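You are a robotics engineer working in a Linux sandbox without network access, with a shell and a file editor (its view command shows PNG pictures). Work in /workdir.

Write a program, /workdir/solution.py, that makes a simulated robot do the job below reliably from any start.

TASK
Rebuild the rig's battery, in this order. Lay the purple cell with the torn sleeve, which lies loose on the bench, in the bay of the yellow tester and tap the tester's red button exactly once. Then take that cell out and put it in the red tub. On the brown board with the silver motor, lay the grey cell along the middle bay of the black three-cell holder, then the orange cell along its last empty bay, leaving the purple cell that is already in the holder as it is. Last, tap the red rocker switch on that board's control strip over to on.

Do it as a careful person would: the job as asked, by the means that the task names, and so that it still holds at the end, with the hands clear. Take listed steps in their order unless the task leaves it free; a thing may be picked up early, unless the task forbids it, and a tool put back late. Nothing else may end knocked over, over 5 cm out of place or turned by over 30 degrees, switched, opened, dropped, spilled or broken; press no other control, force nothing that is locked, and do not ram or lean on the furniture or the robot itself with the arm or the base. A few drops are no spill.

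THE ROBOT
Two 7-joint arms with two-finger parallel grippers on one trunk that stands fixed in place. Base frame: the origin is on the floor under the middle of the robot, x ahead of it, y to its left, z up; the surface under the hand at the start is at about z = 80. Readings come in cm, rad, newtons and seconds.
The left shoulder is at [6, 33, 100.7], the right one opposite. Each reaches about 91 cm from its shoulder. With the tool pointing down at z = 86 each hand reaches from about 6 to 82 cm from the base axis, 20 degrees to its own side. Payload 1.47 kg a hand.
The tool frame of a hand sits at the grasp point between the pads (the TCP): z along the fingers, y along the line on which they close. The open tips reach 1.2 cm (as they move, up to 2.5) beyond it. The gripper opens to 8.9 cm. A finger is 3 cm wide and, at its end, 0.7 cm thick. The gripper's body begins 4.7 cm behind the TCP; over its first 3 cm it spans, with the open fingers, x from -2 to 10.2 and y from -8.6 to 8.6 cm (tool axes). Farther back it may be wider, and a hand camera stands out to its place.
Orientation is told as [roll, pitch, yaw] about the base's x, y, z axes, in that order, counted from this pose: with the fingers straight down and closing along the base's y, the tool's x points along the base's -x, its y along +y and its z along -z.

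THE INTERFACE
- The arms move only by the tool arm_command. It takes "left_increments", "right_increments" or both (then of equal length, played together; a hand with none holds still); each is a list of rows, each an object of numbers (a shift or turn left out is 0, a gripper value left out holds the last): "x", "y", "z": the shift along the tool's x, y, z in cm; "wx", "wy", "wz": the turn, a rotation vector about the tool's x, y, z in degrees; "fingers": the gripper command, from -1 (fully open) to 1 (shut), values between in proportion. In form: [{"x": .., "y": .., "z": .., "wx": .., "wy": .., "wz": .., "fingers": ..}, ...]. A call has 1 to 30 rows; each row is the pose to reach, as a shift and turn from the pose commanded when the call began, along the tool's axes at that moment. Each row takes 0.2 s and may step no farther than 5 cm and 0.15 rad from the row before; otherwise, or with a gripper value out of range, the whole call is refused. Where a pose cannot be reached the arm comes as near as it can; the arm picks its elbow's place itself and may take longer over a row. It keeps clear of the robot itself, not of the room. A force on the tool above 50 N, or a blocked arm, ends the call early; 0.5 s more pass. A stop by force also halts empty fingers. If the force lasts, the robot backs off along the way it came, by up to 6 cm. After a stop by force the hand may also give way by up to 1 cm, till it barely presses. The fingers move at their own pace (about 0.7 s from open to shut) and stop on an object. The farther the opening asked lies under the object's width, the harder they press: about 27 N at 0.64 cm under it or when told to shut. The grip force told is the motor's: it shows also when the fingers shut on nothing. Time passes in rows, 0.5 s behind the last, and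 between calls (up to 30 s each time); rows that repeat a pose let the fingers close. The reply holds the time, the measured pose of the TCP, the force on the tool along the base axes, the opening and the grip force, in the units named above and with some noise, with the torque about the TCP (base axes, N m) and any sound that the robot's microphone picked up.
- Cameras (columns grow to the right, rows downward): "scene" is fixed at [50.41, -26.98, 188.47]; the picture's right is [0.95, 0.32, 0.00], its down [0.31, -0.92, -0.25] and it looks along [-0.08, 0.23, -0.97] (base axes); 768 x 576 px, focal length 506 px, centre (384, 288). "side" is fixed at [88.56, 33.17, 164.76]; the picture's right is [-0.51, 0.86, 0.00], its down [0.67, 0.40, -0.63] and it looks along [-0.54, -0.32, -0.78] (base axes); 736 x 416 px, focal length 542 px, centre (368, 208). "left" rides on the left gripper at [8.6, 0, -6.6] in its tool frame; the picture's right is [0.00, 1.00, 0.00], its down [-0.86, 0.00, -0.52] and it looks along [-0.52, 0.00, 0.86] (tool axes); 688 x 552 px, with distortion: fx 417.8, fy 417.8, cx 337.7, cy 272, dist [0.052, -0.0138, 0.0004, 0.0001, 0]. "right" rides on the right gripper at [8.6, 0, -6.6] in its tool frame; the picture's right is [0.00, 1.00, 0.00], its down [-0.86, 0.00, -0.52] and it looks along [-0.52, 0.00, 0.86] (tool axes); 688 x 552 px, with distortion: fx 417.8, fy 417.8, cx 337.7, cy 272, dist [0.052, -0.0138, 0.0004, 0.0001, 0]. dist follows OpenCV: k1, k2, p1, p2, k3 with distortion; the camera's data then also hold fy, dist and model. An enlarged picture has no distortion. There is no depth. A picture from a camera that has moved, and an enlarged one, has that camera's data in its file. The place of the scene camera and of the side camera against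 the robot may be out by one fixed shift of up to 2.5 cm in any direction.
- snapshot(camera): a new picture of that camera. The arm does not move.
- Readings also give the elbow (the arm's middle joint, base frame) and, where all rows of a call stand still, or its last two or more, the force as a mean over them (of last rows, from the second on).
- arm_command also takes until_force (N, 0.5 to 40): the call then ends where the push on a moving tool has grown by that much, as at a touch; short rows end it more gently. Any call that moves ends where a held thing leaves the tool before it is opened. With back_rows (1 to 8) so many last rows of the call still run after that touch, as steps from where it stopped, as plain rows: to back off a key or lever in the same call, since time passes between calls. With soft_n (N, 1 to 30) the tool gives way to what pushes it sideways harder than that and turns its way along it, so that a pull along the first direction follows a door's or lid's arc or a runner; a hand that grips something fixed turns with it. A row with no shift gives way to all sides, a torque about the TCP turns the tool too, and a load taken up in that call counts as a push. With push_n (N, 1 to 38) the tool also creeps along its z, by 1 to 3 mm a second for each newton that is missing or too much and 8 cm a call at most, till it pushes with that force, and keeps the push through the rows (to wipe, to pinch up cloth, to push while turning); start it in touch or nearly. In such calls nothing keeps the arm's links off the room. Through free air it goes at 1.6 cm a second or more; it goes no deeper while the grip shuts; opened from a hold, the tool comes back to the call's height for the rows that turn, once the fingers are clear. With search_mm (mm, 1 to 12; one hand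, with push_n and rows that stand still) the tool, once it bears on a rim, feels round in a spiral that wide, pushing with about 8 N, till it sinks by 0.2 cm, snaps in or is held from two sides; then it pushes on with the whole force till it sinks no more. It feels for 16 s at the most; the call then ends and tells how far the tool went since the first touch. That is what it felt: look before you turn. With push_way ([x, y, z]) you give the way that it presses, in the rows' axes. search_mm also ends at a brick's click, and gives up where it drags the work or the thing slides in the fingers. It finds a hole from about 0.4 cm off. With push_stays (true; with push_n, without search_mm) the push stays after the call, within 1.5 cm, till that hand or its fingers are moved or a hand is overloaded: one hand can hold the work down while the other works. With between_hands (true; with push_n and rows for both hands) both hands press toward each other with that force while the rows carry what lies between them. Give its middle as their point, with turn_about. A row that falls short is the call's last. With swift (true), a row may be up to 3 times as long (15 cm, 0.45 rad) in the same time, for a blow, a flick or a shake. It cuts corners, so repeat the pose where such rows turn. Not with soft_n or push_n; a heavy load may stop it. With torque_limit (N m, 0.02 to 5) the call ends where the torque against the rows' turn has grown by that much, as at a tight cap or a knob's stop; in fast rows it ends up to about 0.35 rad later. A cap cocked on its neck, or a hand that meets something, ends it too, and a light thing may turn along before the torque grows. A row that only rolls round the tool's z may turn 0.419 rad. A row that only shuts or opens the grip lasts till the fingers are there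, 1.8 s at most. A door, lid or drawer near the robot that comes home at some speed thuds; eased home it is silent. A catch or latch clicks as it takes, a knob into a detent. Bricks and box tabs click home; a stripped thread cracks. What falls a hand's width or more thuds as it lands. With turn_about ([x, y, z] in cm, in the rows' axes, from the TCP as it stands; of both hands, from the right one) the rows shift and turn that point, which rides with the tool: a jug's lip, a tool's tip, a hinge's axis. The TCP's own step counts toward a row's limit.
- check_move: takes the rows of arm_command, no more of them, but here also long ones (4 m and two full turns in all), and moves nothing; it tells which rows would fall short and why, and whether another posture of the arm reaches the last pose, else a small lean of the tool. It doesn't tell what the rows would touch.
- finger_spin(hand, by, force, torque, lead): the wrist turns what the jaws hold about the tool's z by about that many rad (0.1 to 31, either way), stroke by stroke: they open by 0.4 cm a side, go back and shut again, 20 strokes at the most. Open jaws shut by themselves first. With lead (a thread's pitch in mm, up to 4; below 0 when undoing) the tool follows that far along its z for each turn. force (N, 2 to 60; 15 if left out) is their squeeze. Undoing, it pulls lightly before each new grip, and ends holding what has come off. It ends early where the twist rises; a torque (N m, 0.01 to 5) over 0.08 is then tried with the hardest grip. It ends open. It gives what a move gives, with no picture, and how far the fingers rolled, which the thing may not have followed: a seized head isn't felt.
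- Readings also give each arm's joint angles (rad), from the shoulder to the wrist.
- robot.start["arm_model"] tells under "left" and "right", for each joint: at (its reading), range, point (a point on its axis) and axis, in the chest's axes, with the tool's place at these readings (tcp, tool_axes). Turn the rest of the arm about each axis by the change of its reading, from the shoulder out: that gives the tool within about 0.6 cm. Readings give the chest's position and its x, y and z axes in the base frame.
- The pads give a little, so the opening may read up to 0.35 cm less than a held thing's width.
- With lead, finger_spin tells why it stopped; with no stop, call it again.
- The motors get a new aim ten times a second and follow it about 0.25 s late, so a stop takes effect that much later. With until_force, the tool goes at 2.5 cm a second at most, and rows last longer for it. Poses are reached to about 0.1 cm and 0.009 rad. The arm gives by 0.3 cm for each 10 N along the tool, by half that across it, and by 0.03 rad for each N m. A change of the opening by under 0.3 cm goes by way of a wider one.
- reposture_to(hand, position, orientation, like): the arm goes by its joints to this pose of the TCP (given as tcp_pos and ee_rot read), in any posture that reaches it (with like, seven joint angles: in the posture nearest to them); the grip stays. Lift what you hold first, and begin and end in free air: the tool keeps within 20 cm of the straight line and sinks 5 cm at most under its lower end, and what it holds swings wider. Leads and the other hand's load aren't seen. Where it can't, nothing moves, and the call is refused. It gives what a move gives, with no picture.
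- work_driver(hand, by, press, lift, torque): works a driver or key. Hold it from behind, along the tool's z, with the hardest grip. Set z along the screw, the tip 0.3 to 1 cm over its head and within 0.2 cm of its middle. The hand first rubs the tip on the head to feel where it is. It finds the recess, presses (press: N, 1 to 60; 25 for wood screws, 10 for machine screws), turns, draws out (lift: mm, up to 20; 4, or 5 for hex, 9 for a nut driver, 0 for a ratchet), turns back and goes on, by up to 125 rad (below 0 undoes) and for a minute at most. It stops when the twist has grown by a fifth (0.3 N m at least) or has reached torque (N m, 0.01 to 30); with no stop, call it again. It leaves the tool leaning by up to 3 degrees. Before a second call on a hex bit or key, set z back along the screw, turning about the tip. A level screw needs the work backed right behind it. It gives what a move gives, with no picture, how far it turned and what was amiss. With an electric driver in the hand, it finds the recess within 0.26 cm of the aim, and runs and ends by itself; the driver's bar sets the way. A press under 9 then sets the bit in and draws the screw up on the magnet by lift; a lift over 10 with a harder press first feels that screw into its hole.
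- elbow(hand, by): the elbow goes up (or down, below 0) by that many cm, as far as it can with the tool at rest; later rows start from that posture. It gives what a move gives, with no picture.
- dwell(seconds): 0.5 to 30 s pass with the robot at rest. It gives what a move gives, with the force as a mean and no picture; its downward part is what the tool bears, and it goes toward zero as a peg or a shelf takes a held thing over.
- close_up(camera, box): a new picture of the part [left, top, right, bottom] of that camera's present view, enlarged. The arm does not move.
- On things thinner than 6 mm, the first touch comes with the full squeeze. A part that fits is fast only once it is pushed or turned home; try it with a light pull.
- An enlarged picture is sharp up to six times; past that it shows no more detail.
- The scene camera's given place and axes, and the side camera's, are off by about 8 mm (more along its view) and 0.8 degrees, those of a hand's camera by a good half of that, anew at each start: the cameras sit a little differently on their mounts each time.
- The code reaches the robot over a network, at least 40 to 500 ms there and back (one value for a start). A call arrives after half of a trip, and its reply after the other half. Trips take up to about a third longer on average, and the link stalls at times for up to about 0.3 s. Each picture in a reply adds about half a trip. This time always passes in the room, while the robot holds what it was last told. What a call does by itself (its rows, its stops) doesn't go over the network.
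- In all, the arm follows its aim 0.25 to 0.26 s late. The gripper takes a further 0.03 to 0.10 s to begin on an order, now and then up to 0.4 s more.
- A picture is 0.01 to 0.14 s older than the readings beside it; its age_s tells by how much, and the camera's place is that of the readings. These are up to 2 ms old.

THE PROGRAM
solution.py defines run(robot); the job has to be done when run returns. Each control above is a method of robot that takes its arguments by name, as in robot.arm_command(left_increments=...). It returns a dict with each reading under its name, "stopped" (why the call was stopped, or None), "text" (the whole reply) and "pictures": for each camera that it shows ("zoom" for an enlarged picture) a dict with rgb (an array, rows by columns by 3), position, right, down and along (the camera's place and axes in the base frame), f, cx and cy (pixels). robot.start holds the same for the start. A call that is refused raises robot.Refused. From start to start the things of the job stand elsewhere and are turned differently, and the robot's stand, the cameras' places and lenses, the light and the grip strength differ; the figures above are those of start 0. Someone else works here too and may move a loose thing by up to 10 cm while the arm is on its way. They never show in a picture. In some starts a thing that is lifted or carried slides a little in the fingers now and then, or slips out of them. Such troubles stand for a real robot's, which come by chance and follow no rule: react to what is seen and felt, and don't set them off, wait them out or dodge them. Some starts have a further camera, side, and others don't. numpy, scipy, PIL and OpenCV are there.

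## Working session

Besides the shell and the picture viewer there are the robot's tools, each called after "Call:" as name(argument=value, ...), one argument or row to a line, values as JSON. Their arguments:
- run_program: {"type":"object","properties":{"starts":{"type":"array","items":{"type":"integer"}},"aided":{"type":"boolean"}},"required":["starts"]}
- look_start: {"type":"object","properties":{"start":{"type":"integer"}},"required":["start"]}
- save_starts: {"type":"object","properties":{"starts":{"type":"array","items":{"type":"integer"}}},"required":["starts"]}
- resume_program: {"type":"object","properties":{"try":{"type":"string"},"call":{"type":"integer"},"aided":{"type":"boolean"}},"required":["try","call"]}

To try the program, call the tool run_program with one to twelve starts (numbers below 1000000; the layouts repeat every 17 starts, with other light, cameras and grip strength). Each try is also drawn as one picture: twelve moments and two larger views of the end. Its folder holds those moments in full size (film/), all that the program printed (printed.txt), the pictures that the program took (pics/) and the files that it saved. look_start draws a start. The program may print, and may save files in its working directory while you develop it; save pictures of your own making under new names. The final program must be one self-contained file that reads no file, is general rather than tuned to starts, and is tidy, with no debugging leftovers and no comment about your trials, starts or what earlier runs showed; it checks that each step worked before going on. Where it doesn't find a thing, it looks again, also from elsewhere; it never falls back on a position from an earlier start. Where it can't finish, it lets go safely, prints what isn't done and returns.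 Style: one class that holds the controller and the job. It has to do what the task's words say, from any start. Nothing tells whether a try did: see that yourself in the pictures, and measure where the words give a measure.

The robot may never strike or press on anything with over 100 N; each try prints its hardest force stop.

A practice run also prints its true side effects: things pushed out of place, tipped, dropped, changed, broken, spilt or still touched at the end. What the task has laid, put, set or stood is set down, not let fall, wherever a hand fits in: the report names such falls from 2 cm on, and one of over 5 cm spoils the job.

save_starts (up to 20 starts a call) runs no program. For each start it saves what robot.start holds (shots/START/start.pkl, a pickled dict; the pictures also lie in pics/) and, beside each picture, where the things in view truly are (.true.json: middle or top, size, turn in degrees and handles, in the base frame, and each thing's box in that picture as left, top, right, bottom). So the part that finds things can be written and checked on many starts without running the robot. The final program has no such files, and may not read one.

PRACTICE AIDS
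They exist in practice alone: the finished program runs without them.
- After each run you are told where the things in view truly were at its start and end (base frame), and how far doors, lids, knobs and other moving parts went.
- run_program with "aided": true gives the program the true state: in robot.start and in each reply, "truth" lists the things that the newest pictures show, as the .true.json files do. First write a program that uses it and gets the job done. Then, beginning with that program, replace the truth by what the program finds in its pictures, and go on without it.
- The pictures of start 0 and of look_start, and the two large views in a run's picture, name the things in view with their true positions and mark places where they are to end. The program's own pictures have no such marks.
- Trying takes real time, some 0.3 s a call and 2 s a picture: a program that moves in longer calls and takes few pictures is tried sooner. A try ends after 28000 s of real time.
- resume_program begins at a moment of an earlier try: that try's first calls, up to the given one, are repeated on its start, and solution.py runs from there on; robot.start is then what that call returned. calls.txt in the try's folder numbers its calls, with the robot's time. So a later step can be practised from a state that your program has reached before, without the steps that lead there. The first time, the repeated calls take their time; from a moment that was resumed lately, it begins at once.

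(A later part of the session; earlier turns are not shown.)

Call:
run_program(
  starts=[7,8,9,10,11,12],
  aided=true,
)

```text
start 7: the program ran to its end; ended at 394 s after 184 calls; force stops 0; side effects: none; picture: runs/020_start7/film.png
truly, at the start (base frame, cm): lithium cell with the torn sleeve middle [37.6, 4.3, 80.9], turned -79.0 degrees; tester bay top [48.0, -11.8, 81.3], turned -90.0 degrees; test button middle [44.1, -14.9, 82.3], slid to -0.0 (shut 0.0, open 0.2); spent cell tub middle [39.6, -43.8, 82.0], turned -117.0 degrees; grey lithium cell middle [28.4, -6.1, 80.9], turned 42.0 degrees; centre holder bay top [69.6, 2.2, 80.4], turned -88.0 degrees; orange lithium cell middle [35.8, 28.5, 80.9], turned 65.0 degrees; front holder bay top [67.6, 2.6, 80.4], turned -88.0 degrees; load switch middle [58.8, 25.0, 82.4], turned to -12.0 degrees (shut -12.0, open 12.0); tester bay spring middle [48.0, -15.2, 82.2], slid to -0.16 (shut -0.2, open 0.1); cell tester middle [45.4, -12.0, 81.5], turned -90.0 degrees; fibreboard mounting pad middle [59.0, -21.5, 80.3], turned -98.0 degrees; speed dial middle [58.8, 15.5, 82.9], turned to 0.0 degrees (shut 0.0, open 240.0); fan test button middle [58.8, 9.8, 82.5], slid to -0.0 (shut 0.0, open 0.2); charge switch middle [58.8, 20.5, 82.4], turned to -12.0 degrees (shut -12.0, open 12.0); front holder bay spring middle [67.7, -0.8, 81.4], slid to -0.16 (shut -0.2, open 0.1)
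truly, at the end (base frame, cm): lithium cell with the torn sleeve middle [39.7, -43.5, 81.1], turned 63.0 degrees; tester bay top [48.1, -12.0, 81.3], turned -91.0 degrees; test button middle [44.2, -15.1, 82.3], slid to -0.0 (shut 0.0, open 0.2); spent cell tub middle [39.6, -43.8, 82.0], turned -117.0 degrees; grey lithium cell middle [69.7, 2.2, 81.4], turned -88.0 degrees; centre holder bay top [69.7, 2.2, 80.4], turned -88.0 degrees; orange lithium cell middle [67.7, 2.6, 81.4], turned 92.0 degrees; front holder bay top [67.7, 2.6, 80.4], turned -88.0 degrees; load switch middle [58.9, 24.9, 82.4], turned to 12.0 degrees (shut -12.0, open 12.0); cap middle [41.5, -65.0, 92.9], turned -90.0 degrees; bottle of rinse water middle [41.5, -65.0, 86.8], turned -90.0 degrees; flux cleaning toothbrush middle [32.5, -70.0, 80.8], turned -82.0 degrees; fibreboard offcut middle [58.0, 40.0, 80.1], turned -20.0 degrees; lab beaker middle [43.0, -75.5, 84.7], turned -90.0 degrees; fibreboard offcut middle [65.0, 38.8, 80.1], turned 20.0 degrees; charge switch middle [58.8, 20.4, 82.4], turned to -12.0 degrees (shut -12.0, open 12.0)
truly, parts that move: test button slides from 0 (shut) to 2 (open) mm: -0 at the start, -0 to -0 on the way, -0 at the end; load switch turns from -12 (shut) to 12 (open) degrees: -12 at the start, -12 to 12 on the way, 12 at the end; tester bay spring slides from -2 (shut) to 1 (open) mm: -1.6 at the start, -1.6 to 0.8 on the way, -1.6 at the end; speed dial turns from 0 (shut) to 240 (open) degrees: 0 at the start, 0 to 0 on the way, 0 at the end; fan test button slides from 0 (shut) to 2 (open) mm: -0 at the start, -0 to -0 on the way, -0 at the end; charge switch turns from -12 (shut) to 12 (open) degrees: -12 at the start, -12 to -12 on the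 way, -12 at the end; front holder bay spring slides from -2 (shut) to 1 (open) mm: -1.6 at the start, -1.6 to -0.1 on the way, -0.1 at the end; back holder bay spring slides from -2 (shut) to 1 (open) mm: -0.1 at the start, -0.2 to -0.1 on the way, -0.1 at the end
Done.

start 8: the program ran to its end; ended at 387 s after 193 calls; force stops 0; side effects: none; picture: runs/020_start8/film.png
truly, at the start (base frame, cm): lithium cell with the torn sleeve middle [42.9, 4.8, 80.9], turned -56.0 degrees; tester bay top [43.0, -11.8, 81.3], turned -90.0 degrees; test button middle [39.1, -14.9, 82.3], slid to -0.0 (shut 0.0, open 0.2); spent cell tub middle [32.7, -49.0, 82.0], turned -5.0 degrees; grey lithium cell middle [27.9, -11.8, 80.9], turned 8.0 degrees; centre holder bay top [64.6, 2.2, 80.4], turned -88.0 degrees; orange lithium cell middle [26.9, 12.2, 80.9], turned -109.0 degrees; front holder bay top [62.6, 2.6, 80.4], turned -88.0 degrees; load switch middle [53.8, 25.0, 82.4], turned to -12.0 degrees (shut -12.0, open 12.0); tester bay spring middle [43.0, -15.2, 82.2], slid to -0.16 (shut -0.2, open 0.1); cell tester middle [40.4, -12.0, 81.5], turned -90.0 degrees; fibreboard mounting pad middle [54.0, -21.5, 80.3], turned -98.0 degrees; speed dial middle [53.8, 15.5, 82.9], turned to 0.0 degrees (shut 0.0, open 240.0); fan test button middle [53.8, 9.8, 82.5], slid to -0.0 (shut 0.0, open 0.2); charge switch middle [53.8, 20.5, 82.4], turned to -12.0 degrees (shut -12.0, open 12.0); red motor wire middle [60.7, 9.3, 83.8]
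truly, at the end (base frame, cm): lithium cell with the torn sleeve middle [32.8, -49.1, 81.1], turned -5.0 degrees; tester bay top [43.1, -12.0, 81.3], turned -91.0 degrees; test button middle [39.2, -15.1, 82.3], slid to -0.0 (shut 0.0, open 0.2); spent cell tub middle [32.7, -49.0, 82.0], turned -5.0 degrees; grey lithium cell middle [64.5, 2.3, 81.4], turned -88.0 degrees; centre holder bay top [64.5, 2.3, 80.4], turned -88.0 degrees; orange lithium cell middle [62.5, 2.7, 81.4], turned 92.0 degrees; front holder bay top [62.5, 2.7, 80.4], turned -88.0 degrees; load switch middle [53.8, 25.1, 82.4], turned to 12.0 degrees (shut -12.0, open 12.0); cap middle [36.5, -65.0, 92.9], turned -90.0 degrees; bottle of rinse water middle [36.5, -65.0, 86.8], turned -90.0 degrees; fibreboard offcut middle [53.0, 40.0, 80.1], turned -20.0 degrees; flux cleaning toothbrush middle [27.5, -70.0, 80.8], turned -82.0 degrees; fibreboard offcut middle [60.0, 38.8, 80.1], turned 20.0 degrees; charge switch middle [53.7, 20.6, 82.4], turned to -12.0 degrees (shut -12.0, open 12.0); lab beaker middle [38.0, -75.5, 84.7], turned -90.0 degrees
truly, parts that move: test button slides from 0 (shut) to 2 (open) mm: -0 at the start, -0 to -0 on the way, -0 at the end; load switch turns from -12 (shut) to 12 (open) degrees: -12 at the start, -12 to 12 on the way, 12 at the end; tester bay spring slides from -2 (shut) to 1 (open) mm: -1.6 at the start, -1.6 to 0.9 on the way, -1.6 at the end; speed dial turns from 0 (shut) to 240 (open) degrees: 0 at the start, 0 to 0 on the way, 0 at the end; fan test button slides from 0 (shut) to 2 (open) mm: -0 at the start, -0 to -0 on the way, -0 at the end; charge switch turns from -12 (shut) to 12 (open) degrees: -12 at the start, -12 to -12 on the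 way, -12 at the end; front holder bay spring slides from -2 (shut) to 1 (open) mm: -1.6 at the start, -1.6 to 0.9 on the way, -0.1 at the end; glue gun trigger turns from 0 (shut) to 16 (open) degrees: -0 at the start, -0 to -0 on the way, -0 at the end
Setback: the lamp beside the rocker stays dark
Done.

start 9: the program ran to its end; ended at 355 s after 152 calls; force stops 0; side effects: none; picture: runs/020_start9/film.png
truly, at the start (base frame, cm): lithium cell with the torn sleeve middle [40.0, 15.6, 80.9], turned -60.0 degrees; tester bay top [48.0, -16.8, 81.3], turned -90.0 degrees; test button middle [44.1, -19.9, 82.3], slid to -0.0 (shut 0.0, open 0.2); spent cell tub middle [47.3, -55.2, 82.0], turned 132.0 degrees; grey lithium cell middle [32.8, 9.2, 80.9], turned -15.0 degrees; centre holder bay top [69.6, -2.8, 80.4], turned -88.0 degrees; orange lithium cell middle [47.2, 32.1, 80.9], turned 9.0 degrees; front holder bay top [67.6, -2.4, 80.4], turned -88.0 degrees; load switch middle [58.8, 20.0, 82.4], turned to -12.0 degrees (shut -12.0, open 12.0); cell tester middle [45.4, -17.0, 81.5], turned -90.0 degrees; tester bay spring middle [48.0, -20.2, 82.2], slid to -0.16 (shut -0.2, open 0.1); speed dial middle [58.8, 10.5, 82.9], turned to 0.0 degrees (shut 0.0, open 240.0); charge switch middle [58.8, 15.5, 82.4], turned to -12.0 degrees (shut -12.0, open 12.0); fan test button middle [58.8, 4.8, 82.5], slid to -0.0 (shut 0.0, open 0.2); battery board middle [64.0, 8.5, 82.2], turned -90.0 degrees; red motor wire middle [65.7, 4.3, 83.8]
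truly, at the end (base frame, cm): lithium cell with the torn sleeve middle [47.5, -55.5, 81.1], turned -48.0 degrees; tester bay top [47.8, -16.7, 81.3], turned -90.0 degrees; test button middle [44.0, -19.9, 82.3], slid to -0.0 (shut 0.0, open 0.2); spent cell tub middle [47.3, -55.2, 82.0], turned 132.0 degrees; grey lithium cell middle [69.5, -2.8, 81.4], turned -88.0 degrees; centre holder bay top [69.5, -2.8, 80.4], turned -88.0 degrees; orange lithium cell middle [67.6, -2.4, 81.4], turned 92.0 degrees; front holder bay top [67.5, -2.4, 80.4], turned -88.0 degrees; load switch middle [58.8, 20.0, 82.4], turned to 12.0 degrees (shut -12.0, open 12.0); cap middle [41.5, -70.0, 92.9], turned -90.0 degrees; bottle of rinse water middle [41.5, -70.0, 86.8], turned -90.0 degrees; fibreboard offcut middle [58.0, 35.0, 80.1], turned -20.0 degrees; cell tester middle [45.3, -17.0, 81.5], turned -90.0 degrees; flux cleaning toothbrush middle [32.5, -75.0, 80.8], turned -82.0 degrees; fibreboard mounting pad middle [59.0, -26.5, 80.3], turned -98.0 degrees; wired circuit board middle [66.0, 50.0, 81.0], turned -84.0 degrees
truly, parts that move: test button slides from 0 (shut) to 2 (open) mm: -0 at the start, -0 to -0 on the way, -0 at the end; load switch turns from -12 (shut) to 12 (open) degrees: -12 at the start, -12 to 12 on the way, 12 at the end; tester bay spring slides from -2 (shut) to 1 (open) mm: -1.6 at the start, -1.6 to 0.1 on the way, -1.6 at the end; speed dial turns from 0 (shut) to 240 (open) degrees: 0 at the start, 0 to 0 on the way, 0 at the end; charge switch turns from -12 (shut) to 12 (open) degrees: -12 at the start, -12 to -12 on the way, -12 at the end; fan test button slides from 0 (shut) to 2 (open) mm: -0 at the start, -0 to -0 on the way,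 -0 at the end; front holder bay spring slides from -2 (shut) to 1 (open) mm: -1.6 at the start, -1.6 to -1.6 on the way, -1.6 at the end; back holder bay spring slides from -2 (shut) to 1 (open) mm: -0.1 at the start, -0.2 to -0.1 on the way, -0.1 at the end
Done.

start 10: the program ran to its end; ended at 317 s after 151 calls; force stops 0; side effects: none; picture: runs/020_start10/film.png
truly, at the start (base frame, cm): lithium cell with the torn sleeve middle [35.8, 7.3, 80.9], turned 97.0 degrees; tester bay top [43.0, -11.8, 81.3], turned -90.0 degrees; test button middle [39.1, -14.9, 82.3], slid to -0.0 (shut 0.0, open 0.2); spent cell tub middle [56.1, -38.5, 82.0], turned 95.0 degrees; grey lithium cell middle [28.5, -4.5, 80.9], turned 58.0 degrees; centre holder bay top [64.6, 2.2, 80.4], turned -88.0 degrees; orange lithium cell middle [26.4, 30.8, 80.9], turned -155.0 degrees; front holder bay top [62.6, 2.6, 80.4], turned -88.0 degrees; load switch middle [53.8, 25.0, 82.4], turned to -12.0 degrees (shut -12.0, open 12.0); tester bay spring middle [43.0, -15.2, 82.2], slid to -0.16 (shut -0.2, open 0.1); cell tester middle [40.4, -12.0, 81.5], turned -90.0 degrees; fibreboard mounting pad middle [54.0, -21.5, 80.3], turned -98.0 degrees; speed dial middle [53.8, 15.5, 82.9], turned to 0.0 degrees (shut 0.0, open 240.0); charge switch middle [53.8, 20.5, 82.4], turned to -12.0 degrees (shut -12.0, open 12.0); fan test button middle [53.8, 9.8, 82.5], slid to -0.0 (shut 0.0, open 0.2); front holder bay spring middle [62.7, -0.8, 81.4], slid to -0.16 (shut -0.2, open 0.1)
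truly, at the end (base frame, cm): lithium cell with the torn sleeve middle [56.3, -38.7, 81.1], turned -84.0 degrees; tester bay top [43.1, -12.0, 81.3], turned -92.0 degrees; test button middle [39.1, -15.0, 82.3], slid to -0.0 (shut 0.0, open 0.2); spent cell tub middle [56.1, -38.5, 82.0], turned 95.0 degrees; grey lithium cell middle [64.6, 2.2, 81.4], turned -88.0 degrees; centre holder bay top [64.6, 2.2, 80.4], turned -88.0 degrees; orange lithium cell middle [62.6, 2.6, 81.4], turned 92.0 degrees; front holder bay top [62.6, 2.6, 80.4], turned -88.0 degrees; load switch middle [53.8, 25.0, 82.4], turned to 12.0 degrees (shut -12.0, open 12.0); cap middle [36.5, -65.0, 92.9], turned -90.0 degrees; bottle of rinse water middle [36.5, -65.0, 86.8], turned -90.0 degrees; fibreboard offcut middle [53.0, 40.0, 80.1], turned -20.0 degrees; flux cleaning toothbrush middle [27.5, -70.0, 80.8], turned -82.0 degrees; fibreboard offcut middle [60.0, 38.8, 80.1], turned 20.0 degrees; lab beaker middle [38.0, -75.5, 84.7], turned -90.0 degrees; charge switch middle [53.8, 20.5, 82.4], turned to -12.0 degrees (shut -12.0, open 12.0)
truly, parts that move: test button slides from 0 (shut) to 2 (open) mm: -0 at the start, -0 to -0 on the way, -0 at the end; load switch turns from -12 (shut) to 12 (open) degrees: -12 at the start, -12 to 12 on the way, 12 at the end; tester bay spring slides from -2 (shut) to 1 (open) mm: -1.6 at the start, -1.6 to 0.7 on the way, -1.6 at the end; speed dial turns from 0 (shut) to 240 (open) degrees: 0 at the start, 0 to 0 on the way, 0 at the end; charge switch turns from -12 (shut) to 12 (open) degrees: -12 at the start, -12 to -12 on the way, -12 at the end; fan test button slides from 0 (shut) to 2 (open) mm: -0 at the start, -0 to -0 on the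 way, -0 at the end; front holder bay spring slides from -2 (shut) to 1 (open) mm: -1.6 at the start, -1.6 to -0.1 on the way, -0.1 at the end; glue gun trigger turns from 0 (shut) to 16 (open) degrees: -0 at the start, -0 to -0 on the way, -0 at the end
Done.

start 11: the program ran to its end; ended at 390 s after 153 calls; force stops 0; side effects: none; picture: runs/020_start11/film.png
truly, at the start (base frame, cm): lithium cell with the torn sleeve middle [42.4, 20.8, 80.9], turned -12.0 degrees; tester bay top [43.0, -11.8, 81.3], turned -90.0 degrees; test button middle [39.1, -14.9, 82.3], slid to -0.0 (shut 0.0, open 0.2); spent cell tub middle [38.4, -49.0, 82.0], turned -147.0 degrees; grey lithium cell middle [27.0, -13.0, 80.9], turned -37.0 degrees; centre holder bay top [64.6, 2.2, 80.4], turned -88.0 degrees; orange lithium cell middle [27.9, -6.4, 80.9], turned 27.0 degrees; front holder bay top [62.6, 2.6, 80.4], turned -88.0 degrees; load switch middle [53.8, 25.0, 82.4], turned to -12.0 degrees (shut -12.0, open 12.0); tester bay spring middle [43.0, -15.2, 82.2], slid to -0.16 (shut -0.2, open 0.1); cell tester middle [40.4, -12.0, 81.5], turned -90.0 degrees; fibreboard mounting pad middle [54.0, -21.5, 80.3], turned -98.0 degrees; speed dial middle [53.8, 15.5, 82.9], turned to 0.0 degrees (shut 0.0, open 240.0); fan test button middle [53.8, 9.8, 82.5], slid to -0.0 (shut 0.0, open 0.2); charge switch middle [53.8, 20.5, 82.4], turned to -12.0 degrees (shut -12.0, open 12.0); front holder bay spring middle [62.7, -0.8, 81.4], slid to -0.16 (shut -0.2, open 0.1)
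truly, at the end (base frame, cm): lithium cell with the torn sleeve middle [38.7, -48.7, 81.1], turned 33.0 degrees; tester bay top [43.0, -12.2, 81.3], turned -90.0 degrees; test button middle [39.2, -15.3, 82.3], slid to -0.0 (shut 0.0, open 0.2); spent cell tub middle [38.4, -49.0, 82.0], turned -147.0 degrees; grey lithium cell middle [64.6, 2.2, 81.4], turned -88.0 degrees; centre holder bay top [64.6, 2.2, 80.4], turned -88.0 degrees; orange lithium cell middle [62.7, 2.6, 81.4], turned 92.0 degrees; front holder bay top [62.6, 2.6, 80.4], turned -88.0 degrees; load switch middle [53.8, 25.0, 82.4], turned to 12.0 degrees (shut -12.0, open 12.0); cap middle [36.5, -65.0, 92.9], turned -90.0 degrees; bottle of rinse water middle [36.5, -65.0, 86.8], turned -90.0 degrees; fibreboard offcut middle [53.0, 40.0, 80.1], turned -20.0 degrees; flux cleaning toothbrush middle [27.5, -70.0, 80.8], turned -82.0 degrees; fibreboard offcut middle [60.0, 38.8, 80.1], turned 20.0 degrees; charge switch middle [53.8, 20.5, 82.4], turned to -12.0 degrees (shut -12.0, open 12.0); heatproof board middle [61.0, 54.0, 80.2], turned -90.0 degrees
truly, parts that move: test button slides from 0 (shut) to 2 (open) mm: -0 at the start, -0 to -0 on the way, -0 at the end; load switch turns from -12 (shut) to 12 (open) degrees: -12 at the start, -12 to 12 on the way, 12 at the end; tester bay spring slides from -2 (shut) to 1 (open) mm: -1.6 at the start, -1.6 to 0.3 on the way, -1.6 at the end; speed dial turns from 0 (shut) to 240 (open) degrees: 0 at the start, 0 to 0 on the way, 0 at the end; fan test button slides from 0 (shut) to 2 (open) mm: -0 at the start, -0 to -0 on the way, -0 at the end; charge switch turns from -12 (shut) to 12 (open) degrees: -12 at the start, -12 to -12 on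 the way, -12 at the end; front holder bay spring slides from -2 (shut) to 1 (open) mm: -1.6 at the start, -1.6 to -0.1 on the way, -0.1 at the end; glue gun trigger turns from 0 (shut) to 16 (open) degrees: -0 at the start, -0 to -0 on the way, -0 at the end
Done.

start 12: the program ran to its end; ended at 365 s after 162 calls; force stops 0; side effects: none; picture: runs/020_start12/film.png
truly, at the start (base frame, cm): lithium cell with the torn sleeve middle [40.3, 2.7, 80.9], turned 65.0 degrees; tester bay top [48.0, -6.8, 81.3], turned -90.0 degrees; test button middle [44.1, -9.9, 82.3], slid to -0.0 (shut 0.0, open 0.2); spent cell tub middle [52.6, -31.4, 82.0], turned -122.0 degrees; grey lithium cell middle [40.2, 25.4, 80.9], turned -106.0 degrees; centre holder bay top [69.6, 7.2, 80.4], turned -88.0 degrees; orange lithium cell middle [49.8, 16.6, 80.9], turned 135.0 degrees; front holder bay top [67.6, 7.6, 80.4], turned -88.0 degrees; load switch middle [58.8, 30.0, 82.4], turned to -12.0 degrees (shut -12.0, open 12.0); tester bay spring middle [48.0, -10.2, 82.2], slid to -0.16 (shut -0.2, open 0.1); cell tester middle [45.4, -7.0, 81.5], turned -90.0 degrees; charge switch middle [58.8, 25.5, 82.4], turned to -12.0 degrees (shut -12.0, open 12.0); speed dial middle [58.8, 20.5, 82.9], turned to 0.0 degrees (shut 0.0, open 240.0); fibreboard mounting pad middle [59.0, -16.5, 80.3], turned -98.0 degrees; fan test button middle [58.8, 14.8, 82.5], slid to -0.0 (shut 0.0, open 0.2); battery board middle [64.0, 18.5, 82.2], turned -90.0 degrees
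truly, at the end (base frame, cm): lithium cell with the torn sleeve middle [52.8, -31.1, 81.1], turned 58.0 degrees; tester bay top [48.0, -7.0, 81.3], turned -89.0 degrees; test button middle [44.2, -10.2, 82.3], slid to -0.0 (shut 0.0, open 0.2); spent cell tub middle [52.6, -31.4, 82.0], turned -122.0 degrees; grey lithium cell middle [69.6, 7.3, 81.4], turned -88.0 degrees; centre holder bay top [69.5, 7.3, 80.4], turned -88.0 degrees; orange lithium cell middle [67.6, 7.7, 81.4], turned 92.0 degrees; front holder bay top [67.5, 7.7, 80.4], turned -88.0 degrees; load switch middle [58.8, 30.1, 82.4], turned to 12.0 degrees (shut -12.0, open 12.0); cap middle [41.5, -60.0, 92.9], turned -90.0 degrees; bottle of rinse water middle [41.5, -60.0, 86.8], turned -90.0 degrees; flux cleaning toothbrush middle [32.5, -65.0, 80.8], turned -82.0 degrees; lab beaker middle [43.0, -70.5, 84.7], turned -90.0 degrees; fibreboard offcut middle [58.0, 45.0, 80.1], turned -20.0 degrees; charge switch middle [58.8, 25.6, 82.4], turned to -12.0 degrees (shut -12.0, open 12.0); fibreboard offcut middle [65.0, 43.8, 80.1], turned 20.0 degrees
truly, parts that move: test button slides from 0 (shut) to 2 (open) mm: -0 at the start, -0 to -0 on the way, -0 at the end; load switch turns from -12 (shut) to 12 (open) degrees: -12 at the start, -12 to 12 on the way, 12 at the end; tester bay spring slides from -2 (shut) to 1 (open) mm: -1.6 at the start, -1.6 to 0.8 on the way, -1.6 at the end; charge switch turns from -12 (shut) to 12 (open) degrees: -12 at the start, -12 to -12 on the way, -12 at the end; speed dial turns from 0 (shut) to 240 (open) degrees: 0 at the start, 0 to 0 on the way, 0 at the end; fan test button slides from 0 (shut) to 2 (open) mm: -0 at the start, -0 to -0 on the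 way, -0 at the end; front holder bay spring slides from -2 (shut) to 1 (open) mm: -1.6 at the start, -1.6 to -0.1 on the way, -0.1 at the end; motor shaft turns from 0 (shut) to 360 (open) degrees: 0 at the start, 0 to 0 on the way, 0 at the end
Done.
```

```bash
cd /workdir/dev && cat mk.sh && wc -l s1_base.py s2_see.py s3_job.py hook.py && cat s3_job.py
```

```text
#!/bin/bash
cd /workdir/dev; cat s1_base.py s2_see.py s3_job.py > full.py
if [ "$1" = final ]; then cp full.py ../solution.py; else cat full.py hook.py $1 > ../solution.py; fi
python3 -m pyflakes full.py 2>/dev/null; python3 -c "import ast;ast.parse(open('../solution.py').read())"
  242 s1_base.py
  225 s2_see.py
  594 s3_job.py
   64 hook.py
 1125 total
def facing(thing, way):
    """The yaw of a hand whose camera is at a thing's plus end (way 1) or minus end (way -1)."""
    return thing.yaw + (way < 0) * np.pi


def tester_bay(tester):
    """rest: how high over its seat a held cell is when the fingertips land beside the bay.

    stand: the place over which the hand leaves its camera a free view of the bay's landmark.
    """
    return Record(centre=on(tester, TESTER_SEAT), yaw=tester.yaw, rest=0.1, lean=0.0,
                  stand=on(tester, [0, -1.0, 0]))


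def holder_bay(index, holder):
    """The cells alternate in direction. A slight lean takes one finger over the neighbour."""
    odd = index % 2
    return Record(centre=on(holder, [-BAY_STAGGER * odd, BAY_PITCH * index, 0.0]),
                  yaw=holder.yaw + np.pi * odd, rest=0.8, lean=0.18,
                  stand=on(holder, [-0.5, 4.8, 0]))


def best_of(things):
    return max(things, key=lambda thing: thing.score, default=None)


class BatteryJob:
    """The controller and the job. One hand works at a time while the other rests aside.

    A step that goes wrong raises RuntimeError, and is begun again with empty hands.
    """

    def __init__(self, robot):
        start = robot.start
        self.robot, self.reading = robot, start
        self.aim = {hand: self.pose(hand) for hand in OUTWARD}
        self.shoulder = {hand: np.dot(start["arm_model"][hand]["point"][0], start["chest axes"])
                         + start["chest position"] for hand in OUTWARD}
        self.whites = {camera: bench_white(picture) for camera, picture in start["pictures"].items()}
        self.overview = [make_view(picture, self.whites[camera])
                         for camera, picture in start["pictures"].items()]
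        self.mounts, self.eye_errors = {}, {hand: [] for hand in OUTWARD}
        self.finders = {"tester": see_testers, "holder": see_holders, "tub": see_tubs}
        self.finders.update({f"{colour} cell": partial(self.see_spare_cells, colour)
                             for colour in ("purple", "grey", "orange")})
        self.known, self.leads, self.doubts = {}, {}, []
        self.hand = self.held = self.view = None
        self.brought, self.tapped = set(), False

    # Moving

    def pose(self, hand):
        axes = Rotation.from_euler("xyz", self.reading[f"{hand}_ee_rot"]).as_matrix() @ TOOL_DOWN
        return np.array(self.reading[f"{hand}_tcp_pos"], float), axes

    def opening(self):
        return self.reading[f"{self.hand}_finger_gap"]

    def wrist(self, hand, place, yaw):
        """About where the last joint stands when the hand is at this place and yaw."""
        return wrapped(OUTWARD[hand] * (yaw - bearing(place - self.shoulder[hand])))

    def easier_way(self, *things):
        """The end of these things at which the camera leaves the wrist the most room."""
        return min((1, -1), key=lambda way: max(
            abs(self.wrist(self.hand, thing.centre, facing(thing, way))) for thing in things))

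    def reaches(self, hand, place, axes):
        return np.linalg.norm(place - WRIST * axes[:, 2] - self.shoulder[hand]) < WRIST_REACH

    def nearer_hand(self, place):
        return min(OUTWARD, key=lambda hand: span(place, self.shoulder[hand]))

    def play(self, poses, opening=None, **options):
        """One call through these poses. Tells whether it ended at a touch that was asked for."""
        origin, frame = self.aim[self.hand]
        rows = []
        for place, axes in poses:
            values = np.r_[(place - origin) @ frame, np.degrees(twist(frame, axes))]
            rows.append(dict(zip(("x", "y", "z", "wx", "wy", "wz"), values.tolist())))
            if opening is not None:
                rows[-1]["fingers"] = 1 - 2 * opening / FULL_OPENING
        self.reading = self.robot.arm_command(**{f"{self.hand}_increments": rows}, **options)
        trouble = self.reading["stopped"] or ("out of reach" in self.reading["text"] and "out of reach")
        self.aim[self.hand] = self.pose(self.hand) if trouble or "back_rows" in options else poses[-1]
        if self.held and self.opening() < 1.4:
            name, self.held = self.held.name, None
            self.leads[name] = Record(centre=at_height(self.pose(self.hand)[0], BENCH), score=9.0)
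            raise RuntimeError(f"the {name} slipped out of the fingers")
        if trouble and not ("until_force" in options and "as was asked" in trouble):
            raise RuntimeError(f"the {self.hand} arm stopped: {trouble}")
        return bool(trouble)

    def move(self, *path, pace=3.0, opening=None, **options):
        """Goes straight from pose to pose, by so many cm a row. Tells whether it ended at a touch."""
        poses = []
        for (start, frame), (end, axes) in zip((self.aim[self.hand], *path), path):
            swing = twist(frame, axes)
            count = int(max(np.linalg.norm(end - start) / pace, np.linalg.norm(swing) / 0.12)) + 1
            poses += [(start + (end - start) * part, frame @ turn(swing, part))
                      for part in np.arange(1, count + 1) / count]
        poses.append(poses[-1])
        return any(self.play(poses[first:first + 24], opening, **options)
                   for first in range(0, len(poses), 24))

    def shift(self, by, **options):
        place, axes = self.aim[self.hand]
        return self.move((place + by, axes), **options)

    def set_fingers(self, opening):
        self.play([self.aim[self.hand]] * 4, opening)

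    def settle(self, place, axes):
        """Goes to a pose in free air, and makes up for what the arm misses it by."""
        for _ in range(3):
            self.move((place, axes), pace=2.0)
            self.aim[self.hand] = at, frame = self.pose(self.hand)
            if np.abs(at - place).max() < 0.06 and np.abs(twist(frame, axes)).max() < 0.008:
                return

    def touch(self, depth, force):
        """Goes down till the hand meets something, and gives the tool's height there."""
        self.shift(-depth * UP, pace=0.3, until_force=force)
        return self.pose(self.hand)[0][2]

    def travel(self, place, axes, opening=None):
        """Goes over what stands on the bench to a pose, turning the way that the wrist allows."""
        start, frame = self.aim[self.hand]
        level = CARRY_HEIGHT if self.held else CRUISE_HEIGHT
        first, last = (at_height(end, max(end[2], level)) for end in (start, place))
        if not self.reaches(self.hand, last, axes):
            raise RuntimeError(f"a place is out of the {self.hand} arm's reach")
        shoulder, yaw = self.shoulder[self.hand], bearing(axes[:, 0])
        roll = self.wrist(self.hand, place, yaw) - self.reading[f"{self.hand}_joint angles"][6]
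        about = OUTWARD[self.hand] * roll + bearing(place - shoulder) - bearing(start - shoulder)
        total = about + wrapped(yaw - bearing(frame[:, 0]) - about)
        tilt = twist(frame, turn(UP, -total) @ axes)
        count = int(abs(total)) + 1
        path = [(first + (last - first) * part, turn(UP, total * part) @ frame @ turn(tilt, part))
                for part in np.arange(count + 1) / count]
        if opening is not None and start[2] < level - 0.5:
            self.move(path.pop(0))
        self.move(*path, (place, axes), opening=opening)

    def lookout(self, hand, index):
        x, y, side = LOOKOUTS[index]
        place = np.array([x, y * OUTWARD[hand], SURVEY_HEIGHT])
        return place, upright(side * OUTWARD[hand] * np.pi / 2)

    def use(self, hand):
        """Sends the working hand to rest, unless it is this one, and goes on with this one."""
        if self.hand not in (None, hand):
            self.travel(*self.lookout(self.hand, 0))
        self.hand = hand

    def stow(self, hand):
        """Brings an arm from free air to its resting place, with the elbow up and the wrist free."""
        place, axes = self.lookout(hand, 0)
        swing = -OUTWARD[hand] * bearing(place - self.shoulder[hand])
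        posture = [swing, -0.6, 0.0, 2.3, 0.0, 1.4, self.wrist(hand, place, bearing(axes[:, 0]))]
        orientation = Rotation.from_matrix(axes @ TOOL_DOWN).as_euler("xyz")
        self.reading = self.robot.reposture_to(hand=hand, position=place.tolist(),
                                               orientation=orientation.tolist(),
                                               like=[float(angle) for angle in posture])
        self.aim[hand] = self.pose(hand)

    # Looking

    def look(self, camera):
        picture = self.robot.snapshot(camera=camera)["pictures"][camera]
        view = make_view(picture, self.whites[camera])
        if camera in OUTWARD:
            place, axes = self.pose(camera)
            self.eye_errors[camera].append(view.eye - place - axes @ CAMERA_IN_TOOL)
            view.given_eye = view.eye - np.mean(self.eye_errors[camera], axis=0)
            view = mounted(view, self.mounts.get(camera, np.zeros(6)))
        self.view = view
        return view

    def see_spare_cells(self, colour, view, near=None, reach=None):
        """Loose cells, leaving out whatever lies in the holder."""
        middle = on(self.known["holder"], [0, BAY_PITCH, 0])
        return [cell for cell in see_loose_cells(colour, view, near, reach)
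                if span(cell.centre, middle) > 6]

    def look_down_on(self, name, place):
        """Looks for a thing round this place, from high above it."""
        outward = bearing(place - self.shoulder[self.hand])
        yaw = bearing(self.aim[self.hand][1][:, 0])
        yaw = outward + np.clip(wrapped(yaw - outward), -2.0, 2.0)
        over = at_height(place + 2.5 * heading(yaw), BENCH + 20.0)
        while not self.reaches(self.hand, over, upright(yaw)):
            over -= heading(outward)
        self.travel(over, upright(yaw))
        return best_of(self.finders[name](self.look(self.hand), near=place, reach=16.0))

    def survey(self):
        self.use(None)
        return [self.look(camera) for camera in self.whites]

    def wide_views(self):
        """Pictures of the bench: those in hand, then new ones from ever more places."""
        yield self.overview
        self.overview = self.survey()
        yield self.overview
        for hand, index in itertools.product(OUTWARD, range(1, len(LOOKOUTS))):
            self.use(hand)
            self.travel(*self.lookout(hand, index), opening=FULL_OPENING)
            yield [self.look(hand)]

    def locate(self, name):
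        """Where a thing was last seen. If that isn't known, follows up hints till one holds."""
        if name in self.known:
            return self.known[name]
        tried = []
        for views in self.wide_views():
            hints = [hint for view in views for hint in self.finders[name](view)]
            hints += [self.leads.pop(name)] if name in self.leads else []
            hints.sort(key=lambda hint: sum(span(hint.centre, place) < 3 for place in self.doubts)
                       - hint.score)
            limit = len(tried) + 2
            for hint in hints:
                hand = self.nearer_hand(hint.centre)
                if (len(tried) < limit and all(span(hint.centre, place) > 4 for place in tried)
                        and span(hint.centre, self.shoulder[hand]) < (72 if "cell" in name else 82)):
                    tried.append(hint.centre)
                    self.use(hand)
                    thing = self.look_down_on(name, hint.centre)
                    if thing:
                        self.known[name] = thing
                        return thing
        raise RuntimeError(f"the {name} is nowhere to be seen")

    def home_in(self, name, viewpoint, opening=None):
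        """Goes to viewpoint(thing) till a picture from there shows the thing where it was expected."""
        thing = self.known[name]
        for _ in range(4):
            self.travel(*viewpoint(thing), opening=opening)
            seen = best_of(self.finders[name](self.look(self.hand), near=thing.centre, reach=14.0))
            there = (seen and span(seen.centre, thing.centre) < 1.0
                     and abs(np.sin(seen.yaw - thing.yaw)) < 0.2)
            thing = seen or self.look_down_on(name, thing.centre)
            if not thing:
                break
            self.known[name] = thing
            if there:
                return thing
        self.doubts.append(self.known.pop(name).centre)
        raise RuntimeError(f"lost sight of the {name}")

    def shows(self, colour, thing, box):
        """How much of a box round a thing has this colour in the last picture."""
        plan = plan_view(self.view, thing.centre[2] - BENCH, 0.1, thing.centre, 8.0)
        return share(plan, coloured(plan, colour), thing.centre, thing.yaw, box)

    def measure_grip(self):
        """Finds in the last picture how the held cell lies in the fingers."""
        view = Record(**{**vars(self.view), "given_eye": CAMERA_IN_TOOL, "given_axes": CAMERA_AXES})
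        grip = see_held_cell(mounted(view, self.mounts[self.hand]), self.held.way)
        if (grip.score < 0.4 or abs(grip.pitch) > 0.09 or abs(grip.centre[2] - GRIP_DEPTH) > 0.28
                or abs(grip.centre[0] - self.held.way * GRIP_SHIFT) > 0.9):
            raise RuntimeError(f"the {self.held.name} lies badly in the fingers")
        return grip

    # Handling cells

    def grip(self):
        self.set_fingers(0.0)
        if not 1.55 < self.opening() < 2.15:
            raise RuntimeError("the fingers did not close on a cell")

    def pick_up(self, name, goal):
        """Takes a loose cell with the hand that suits both it and the place where it is to go."""
        self.locate("holder")
        cell = self.locate(name)
        self.use(min(OUTWARD, key=lambda hand: max(span(cell.centre, self.shoulder[hand]) + 15,
                                                   span(goal.centre, self.shoulder[hand]))))

        def viewpoint(cell):
            return (at_height(on(cell, [-GRIP_SHIFT, 0, 0]), CRUISE_HEIGHT),
                    upright(facing(cell, self.easier_way(cell, goal))))

        cell = self.home_in(name, viewpoint, GRASP_OPENING)
        over, axes = viewpoint(cell)
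        self.travel(at_height(over, BENCH + TIP + 2.6), axes)
        ground = self.touch(3.2, 3.0) - TIP
        if abs(ground - BENCH) > 0.5:
            raise RuntimeError(f"the fingers met something beside the {name}")
        self.settle(at_height(over, ground + RADIUS + GRIP_DEPTH), axes)
        self.grip()
        self.held = Record(name=name, way=self.easier_way(cell, goal), spare=self.known.pop(name))
        self.held.spare.pose = at_height(over, CARRY_HEIGHT), axes
        self.shift((CARRY_HEIGHT - self.aim[self.hand][0][2]) * UP, pace=1.5)

    def set_down(self):
        """Lowers the held cell till it bears on the bench or the tub's floor, and lets it go."""
        self.shift((BENCH + 5.4 - self.aim[self.hand][0][2]) * UP, pace=0.5, until_force=4.0)
        if self.touch(self.aim[self.hand][0][2] - BENCH - TIP, 3.0) > BENCH + 5.0:
            raise RuntimeError(f"something is in the way of the {self.held.name}")
        self.held = None
        self.set_fingers(GRASP_OPENING)
        self.shift((CRUISE_HEIGHT - self.aim[self.hand][0][2]) * UP)

    def bay_axes(self, bay, way):
        """Tool axes for work at a bay, leant about its length no more than the reach asks for."""
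        away = heading(bay.yaw + np.pi / 2)
        away *= np.sign(away @ (bay.centre - self.shoulder[self.hand]))
        pitch = turn(np.cross(UP, heading(bay.yaw)), LAY_TILT)
        for lean in np.arange(bay.lean, 0.45, 0.02):
            axes = leaning(upright(facing(bay, way)), away, lean)
            if (self.reaches(self.hand, bay.centre + 4 * UP - 2 * axes[:, 2], pitch @ axes)
                    and self.reaches(self.hand, at_height(bay.centre, CRUISE_HEIGHT), axes)):
                break
        return axes

    def over_bay(self, bay):
        """A pose from which the camera sees the tester's display or the cell in the holder."""
        axes = self.bay_axes(bay, self.held.way if self.held else self.easier_way(bay))
        place = at_height(bay.stand, CARRY_HEIGHT if self.held else CRUISE_HEIGHT)
        aside = 6 * axes[:, 2] * [1, 1, 0] + axes[:, 0] * [1, 1, 0]
        return place - aside, axes

    def lay_in(self, bay):
        """Sets the plus end against its stud, then lowers the minus end past the spring."""
        grip, level, plus = self.measure_grip(), self.bay_axes(bay, self.held.way), heading(bay.yaw)

        def pose(back, height, tilt):
            axes = turn(np.cross(UP, plus), tilt - grip.pitch) @ level
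            end = bay.centre + (HALF_LENGTH - back) * plus + height * UP
            return end - axes @ (grip.centre + HALF_LENGTH * grip.plus), axes

        self.settle(*pose(0.42, 2.4, LAY_TILT))
        if self.move(pose(0.42, 0.7, LAY_TILT), pace=0.3, until_force=7.0):
            raise RuntimeError(f"the {self.held.name} met something over its bay")
        self.move(pose(-0.08, 0.7, LAY_TILT), pose(-0.03, bay.rest - 0.7, 0.0), pace=0.2)
        self.held = None
        place, axes = self.pose(self.hand)
        self.move((place + 0.08 * UP, axes), pace=0.4)
        self.set_fingers(2.5)
        self.shift(2.6 * UP, pace=1.0)
        self.set_fingers(PRESS_OPENING)
        return level

    def press(self, bay, axes, along, drag=None):
        """Presses on the cell in a bay with the fingertips astride it, and gives its height there.

        With drag, a cell that stays high is pressed harder and drawn that far toward the spring.
        """
        seated = on(bay, [along, 0, 0]) - PRESS_DEPTH * axes[:, 2]
        self.move((seated + 2.4 * UP, axes), opening=PRESS_OPENING)
        height = self.touch(3.4, 9.0) - seated[2]
        if drag is not None and height > 0.25:
            self.shift(-0.9 * UP, pace=0.3)
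            self.shift(-0.5 * UP - drag * heading(bay.yaw), pace=0.12)
        self.move((seated + 2.4 * UP, axes))
        return height

    def straighten(self, bay, axes):
        """Draws a minus end that has strayed onto its neighbour back over the spring."""
        astride = on(bay, [-1.9, 0, bay.rest + 0.3]) - TIP * axes[:, 2]
        self.move((astride + 2.4 * UP, axes), opening=3.6)
        self.set_fingers(3.6)
        self.move((astride, axes), pace=0.3, until_force=4.0)
        self.set_fingers(1.6)
        self.shift(-0.9 * UP, pace=0.2)
        self.move(self.pose(self.hand), pace=0.4)
        self.set_fingers(2.5)
        self.shift(2.6 * UP, pace=1.0)
        self.set_fingers(PRESS_OPENING)

    def seat(self, bay, axes):
        """Presses the cell in a bay home. Tells whether there is one."""
        for _ in range(3):
            height = self.press(bay, axes, 0.0)
            if height < 0.25:
                return height > -0.35
            if self.press(bay, axes, -1.5) > self.press(bay, axes, 1.5, drag=0.5) + 0.15:
                self.straighten(bay, axes)
                self.press(bay, axes, -1.5, drag=0.0)
        raise RuntimeError("a cell does not go home in its bay")

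    def fill(self, name, station, bay_of, lane=None):
        """Brings a loose cell to its seat in a bay of the tester or the holder."""
        def viewpoint(thing):
            return self.over_bay(bay_of(thing))

        bay = bay_of(self.locate(station))
        if name in self.brought:
            self.use(self.nearer_hand(bay.centre))
            bay = bay_of(self.home_in(station, viewpoint, PRESS_OPENING))
            if self.seat(bay, self.bay_axes(bay, self.easier_way(bay))):
                return
            self.brought.remove(name)
        self.pick_up(name, bay)
        for place in lane(self.aim[self.hand][0]) if lane else ():
            self.travel(at_height(place, CARRY_HEIGHT), self.aim[self.hand][1])
        self.brought.add(name)
        bay = bay_of(self.home_in(station, viewpoint))
        if not self.seat(bay, self.lay_in(bay)):
            raise RuntimeError(f"the {name} is not in its bay")

    def lever_out(self, bay):
        """Takes the cell out of the tester, which would come along if it were simply lifted.

        The fingertips hold the tester down by its walls and rock back, raising the plus end.
        """
        way, plus = self.easier_way(bay), heading(bay.yaw)
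        axes = upright(facing(bay, way))
        grasp = at_height(on(bay, [-LEVER_SHIFT, 0, 0]), BENCH + TESTER_WALL + TIP)
        self.travel(grasp + 1.6 * UP, axes, opening=2.4)
        self.settle(grasp + 1.6 * UP, axes)
        if abs(self.touch(2.2, 3.0) - grasp[2]) > 0.3:
            raise RuntimeError("the fingers did not come down beside the cell")
        self.grip()
        place, axes = self.pose(self.hand)
        pivot = place + TIP * axes[:, 2] - FINGER_HALF_WIDTH * plus
        rocks = [turn(np.cross(plus, UP), angle) for angle in np.linspace(0, 0.32, 9)]
        self.move(*[(pivot + rock @ (place - pivot) - 1.1 * UP, rock @ axes) for rock in rocks], pace=0.3)
        self.shift(3.0 * UP, pace=0.5)
        spare = Record(centre=on(bay, [0, -6.5, 0]), yaw=bay.yaw)
        spare.pose = at_height(spare.centre, CARRY_HEIGHT), axes
        self.held = Record(name="purple cell", way=way, spare=spare)
        self.move((at_height(place, CARRY_HEIGHT), axes))

    def tap(self, top, axes):
        """Presses once with shut fingers and comes straight back. Tells how far down it stopped."""
        start = top + (TIP + 0.9) * UP
        self.travel(start + 2.0 * UP, axes, opening=0.0)
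        self.settle(start, axes)
        poses = [(start - depth * UP, axes) for depth in np.r_[np.arange(0.2, 1.9, 0.2), 0.6, -0.6]]
        self.play(poses, until_force=6.0, back_rows=2)
        return start[2] + 1.5 - self.pose(self.hand)[0][2]

    # The steps

    def prepare(self):
        for hand in OUTWARD:
            self.stow(hand)
        self.overview += self.survey()

    def calibrate(self, hand):
        """Learns how a hand's camera sits on its mount by viewing the tester from several sides."""
        tester = self.locate("tester")
        self.use(hand)
        views, testers = [], []
        for side, pitch in ((1.4, 0.0), (0.0, 0.45), (0.0, -0.1), (-1.4, 0.0)):
            def viewpoint(tester):
                middle = on(tester, [0, 2, 2])
                yaw = bearing(middle - self.shoulder[hand]) + OUTWARD[hand] * side
                axes = leaning(upright(yaw), heading(yaw), pitch)
                place = middle - axes @ (CAMERA_IN_TOOL + 20 * CAMERA_AXES[:, 2])
                while not self.reaches(hand, place, axes):
                    place -= heading(bearing(middle - self.shoulder[hand]))
                return place, axes

            testers.append(self.home_in("tester", viewpoint, FULL_OPENING))
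            views.append(self.view)
        mount, tester, agreement = camera_mount(views, testers)
        if agreement < 0.7:
            raise RuntimeError("the views of the tester disagree")
        self.mounts[hand], self.known["tester"] = mount, tester

    def view_tester(self):
        self.locate("tester")
        return self.home_in("tester", lambda tester: self.over_bay(tester_bay(tester)), PRESS_OPENING)

    def test_cell(self):
        """Taps the button, and never again once a tap has been heard or felt, or its result shows."""
        self.use(self.nearer_hand(self.locate("tester").centre))
        tester = self.view_tester()
        if self.tapped or shows_result(self.view, tester):
            return
        depth = self.tap(on(tester, TESTER_BUTTON), upright(facing(tester, self.easier_way(tester))))
        self.tapped = "click" in self.reading["text"] or -0.1 < depth < 0.3
        tester = self.view_tester()
        if not (shows_result(self.view, tester) or self.tapped):
            raise RuntimeError("the tap missed the button")

    def over_tub(self, tub):
        yaw = facing(tub, self.easier_way(tub))
        if self.held:
            place = at_height(tub.centre - self.held.way * 1.4 * heading(yaw), CARRY_HEIGHT)
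        else:
            place = at_height(tub.centre, CRUISE_HEIGHT + 3)
        outward = heading(bearing(place - self.shoulder[self.hand]))
        for lean in np.arange(0, 0.4, 0.02):
            axes = leaning(upright(yaw), outward, lean)
            if self.reaches(self.hand, place, axes):
                break
        return place, axes

    def tub_has_cell(self):
        self.use(self.nearer_hand(self.locate("tub").centre))
        tub = self.home_in("tub", self.over_tub)
        floor = Record(centre=at_height(tub.centre, BENCH + 1.5), yaw=tub.yaw)
        return self.shows("purple", floor, (-5.5, 5.5, -4.5, 4.5)) > 0.03

    def bin_cell(self):
        tub = self.locate("tub")
        self.locate("tester")
        self.use(self.nearer_hand(tub.centre))
        bay = tester_bay(self.view_tester())
        if self.shows("purple", bay, (-2.5, 2.5, -0.6, 0.6)) > 0.3:
            self.lever_out(bay)
        elif self.tub_has_cell():
            return
        else:
            self.pick_up("purple cell", tub)
        self.move(self.over_tub(self.home_in("tub", self.over_tub)))
        self.set_down()
        if not self.tub_has_cell():
            raise RuntimeError("the purple cell is not in the tub")

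    def fill_holder(self, name, index):
        holder = self.locate("holder")

        def lane(start):
            """Places that lead round the control strip, over the bare bench in front of the board."""
            along, across, _ = (start - holder.centre) @ turn(UP, holder.yaw)
            front = BOARD_FRONT + 4.0
            return on(holder, [[along, front, 0], [0, front, 0]][int(across > front):])

        self.fill(name, "holder", partial(holder_bay, index), lane)

    def switch_on(self):
        """The rocker's side for on is the one toward the back of the board."""
        holder = self.locate("holder")
        hint = on(holder, ROCKER_HINT)
        self.finders["rocker"] = partial(see_rockers, near=hint, reach=12.0)
        self.leads["rocker"] = Record(centre=hint, score=9.0)
        self.use(self.nearer_hand(self.locate("rocker").centre))
        axes = upright(holder.yaw)

        def viewpoint(rocker):
            return at_height(rocker.centre - 2.5 * heading(holder.yaw), CRUISE_HEIGHT), axes

        rocker = self.home_in("rocker", viewpoint, 0.0)
        if not lamp_is_lit(self.view, rocker):
            self.tap(rocker.centre + 0.9 * heading(holder.yaw - np.pi / 2), axes)
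            rocker = self.home_in("rocker", viewpoint)
        if not lamp_is_lit(self.view, rocker):
            raise RuntimeError("the lamp beside the rocker stays dark")

    def recover(self):
        """Puts a held cell down on the bench, lets go and draws the arm back."""
        if self.hand is None:
            return
        if self.held:
            name, spare = self.held.name, self.held.spare
            self.travel(*spare.pose)
            self.set_down()
            self.known[name] = spare
            self.brought.discard(name)
        elif 1.4 < self.opening() < 2.3:
            self.set_fingers(2.6)
        place, axes = self.pose(self.hand)
        self.move((at_height(place, max(place[2], CRUISE_HEIGHT)), axes))
        place, axes = self.aim[self.hand]
        self.move((place + (self.lookout(self.hand, 0)[0] - place) * 0.5, axes))
        self.stow(self.hand)
        self.hand = None

    def attempt(self, step, tries):
        for _ in range(tries):
            try:
                step()
                return True
            except (RuntimeError, self.robot.Refused) as trouble:
                print(f"Setback: {trouble}")
                if step != self.recover:
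                    self.attempt(self.recover, 3)
        return False

    def run(self):
        steps = [
            ("look over the bench", self.prepare),
            *((f"gauge the {hand} camera", partial(self.calibrate, hand)) for hand in OUTWARD),
            ("lay the torn cell in the tester", partial(self.fill, "purple cell", "tester", tester_bay)),
            ("tap the tester's button", self.test_cell),
            ("put the torn cell in the tub", self.bin_cell),
            ("lay the grey cell in the middle bay", partial(self.fill_holder, "grey cell", 1)),
            ("lay the orange cell in the last bay", partial(self.fill_holder, "orange cell", 2)),
            ("switch the rocker on", self.switch_on),
        ]
        for index, (_, step) in enumerate(steps):
            if not self.attempt(step, 7):
                print("Not done: " + "; ".join(name for name, _ in steps[index:]))
                return
        self.attempt(partial(self.use, None), 2)
        print("Done.")


def run(robot):
    BatteryJob(robot).run()
```

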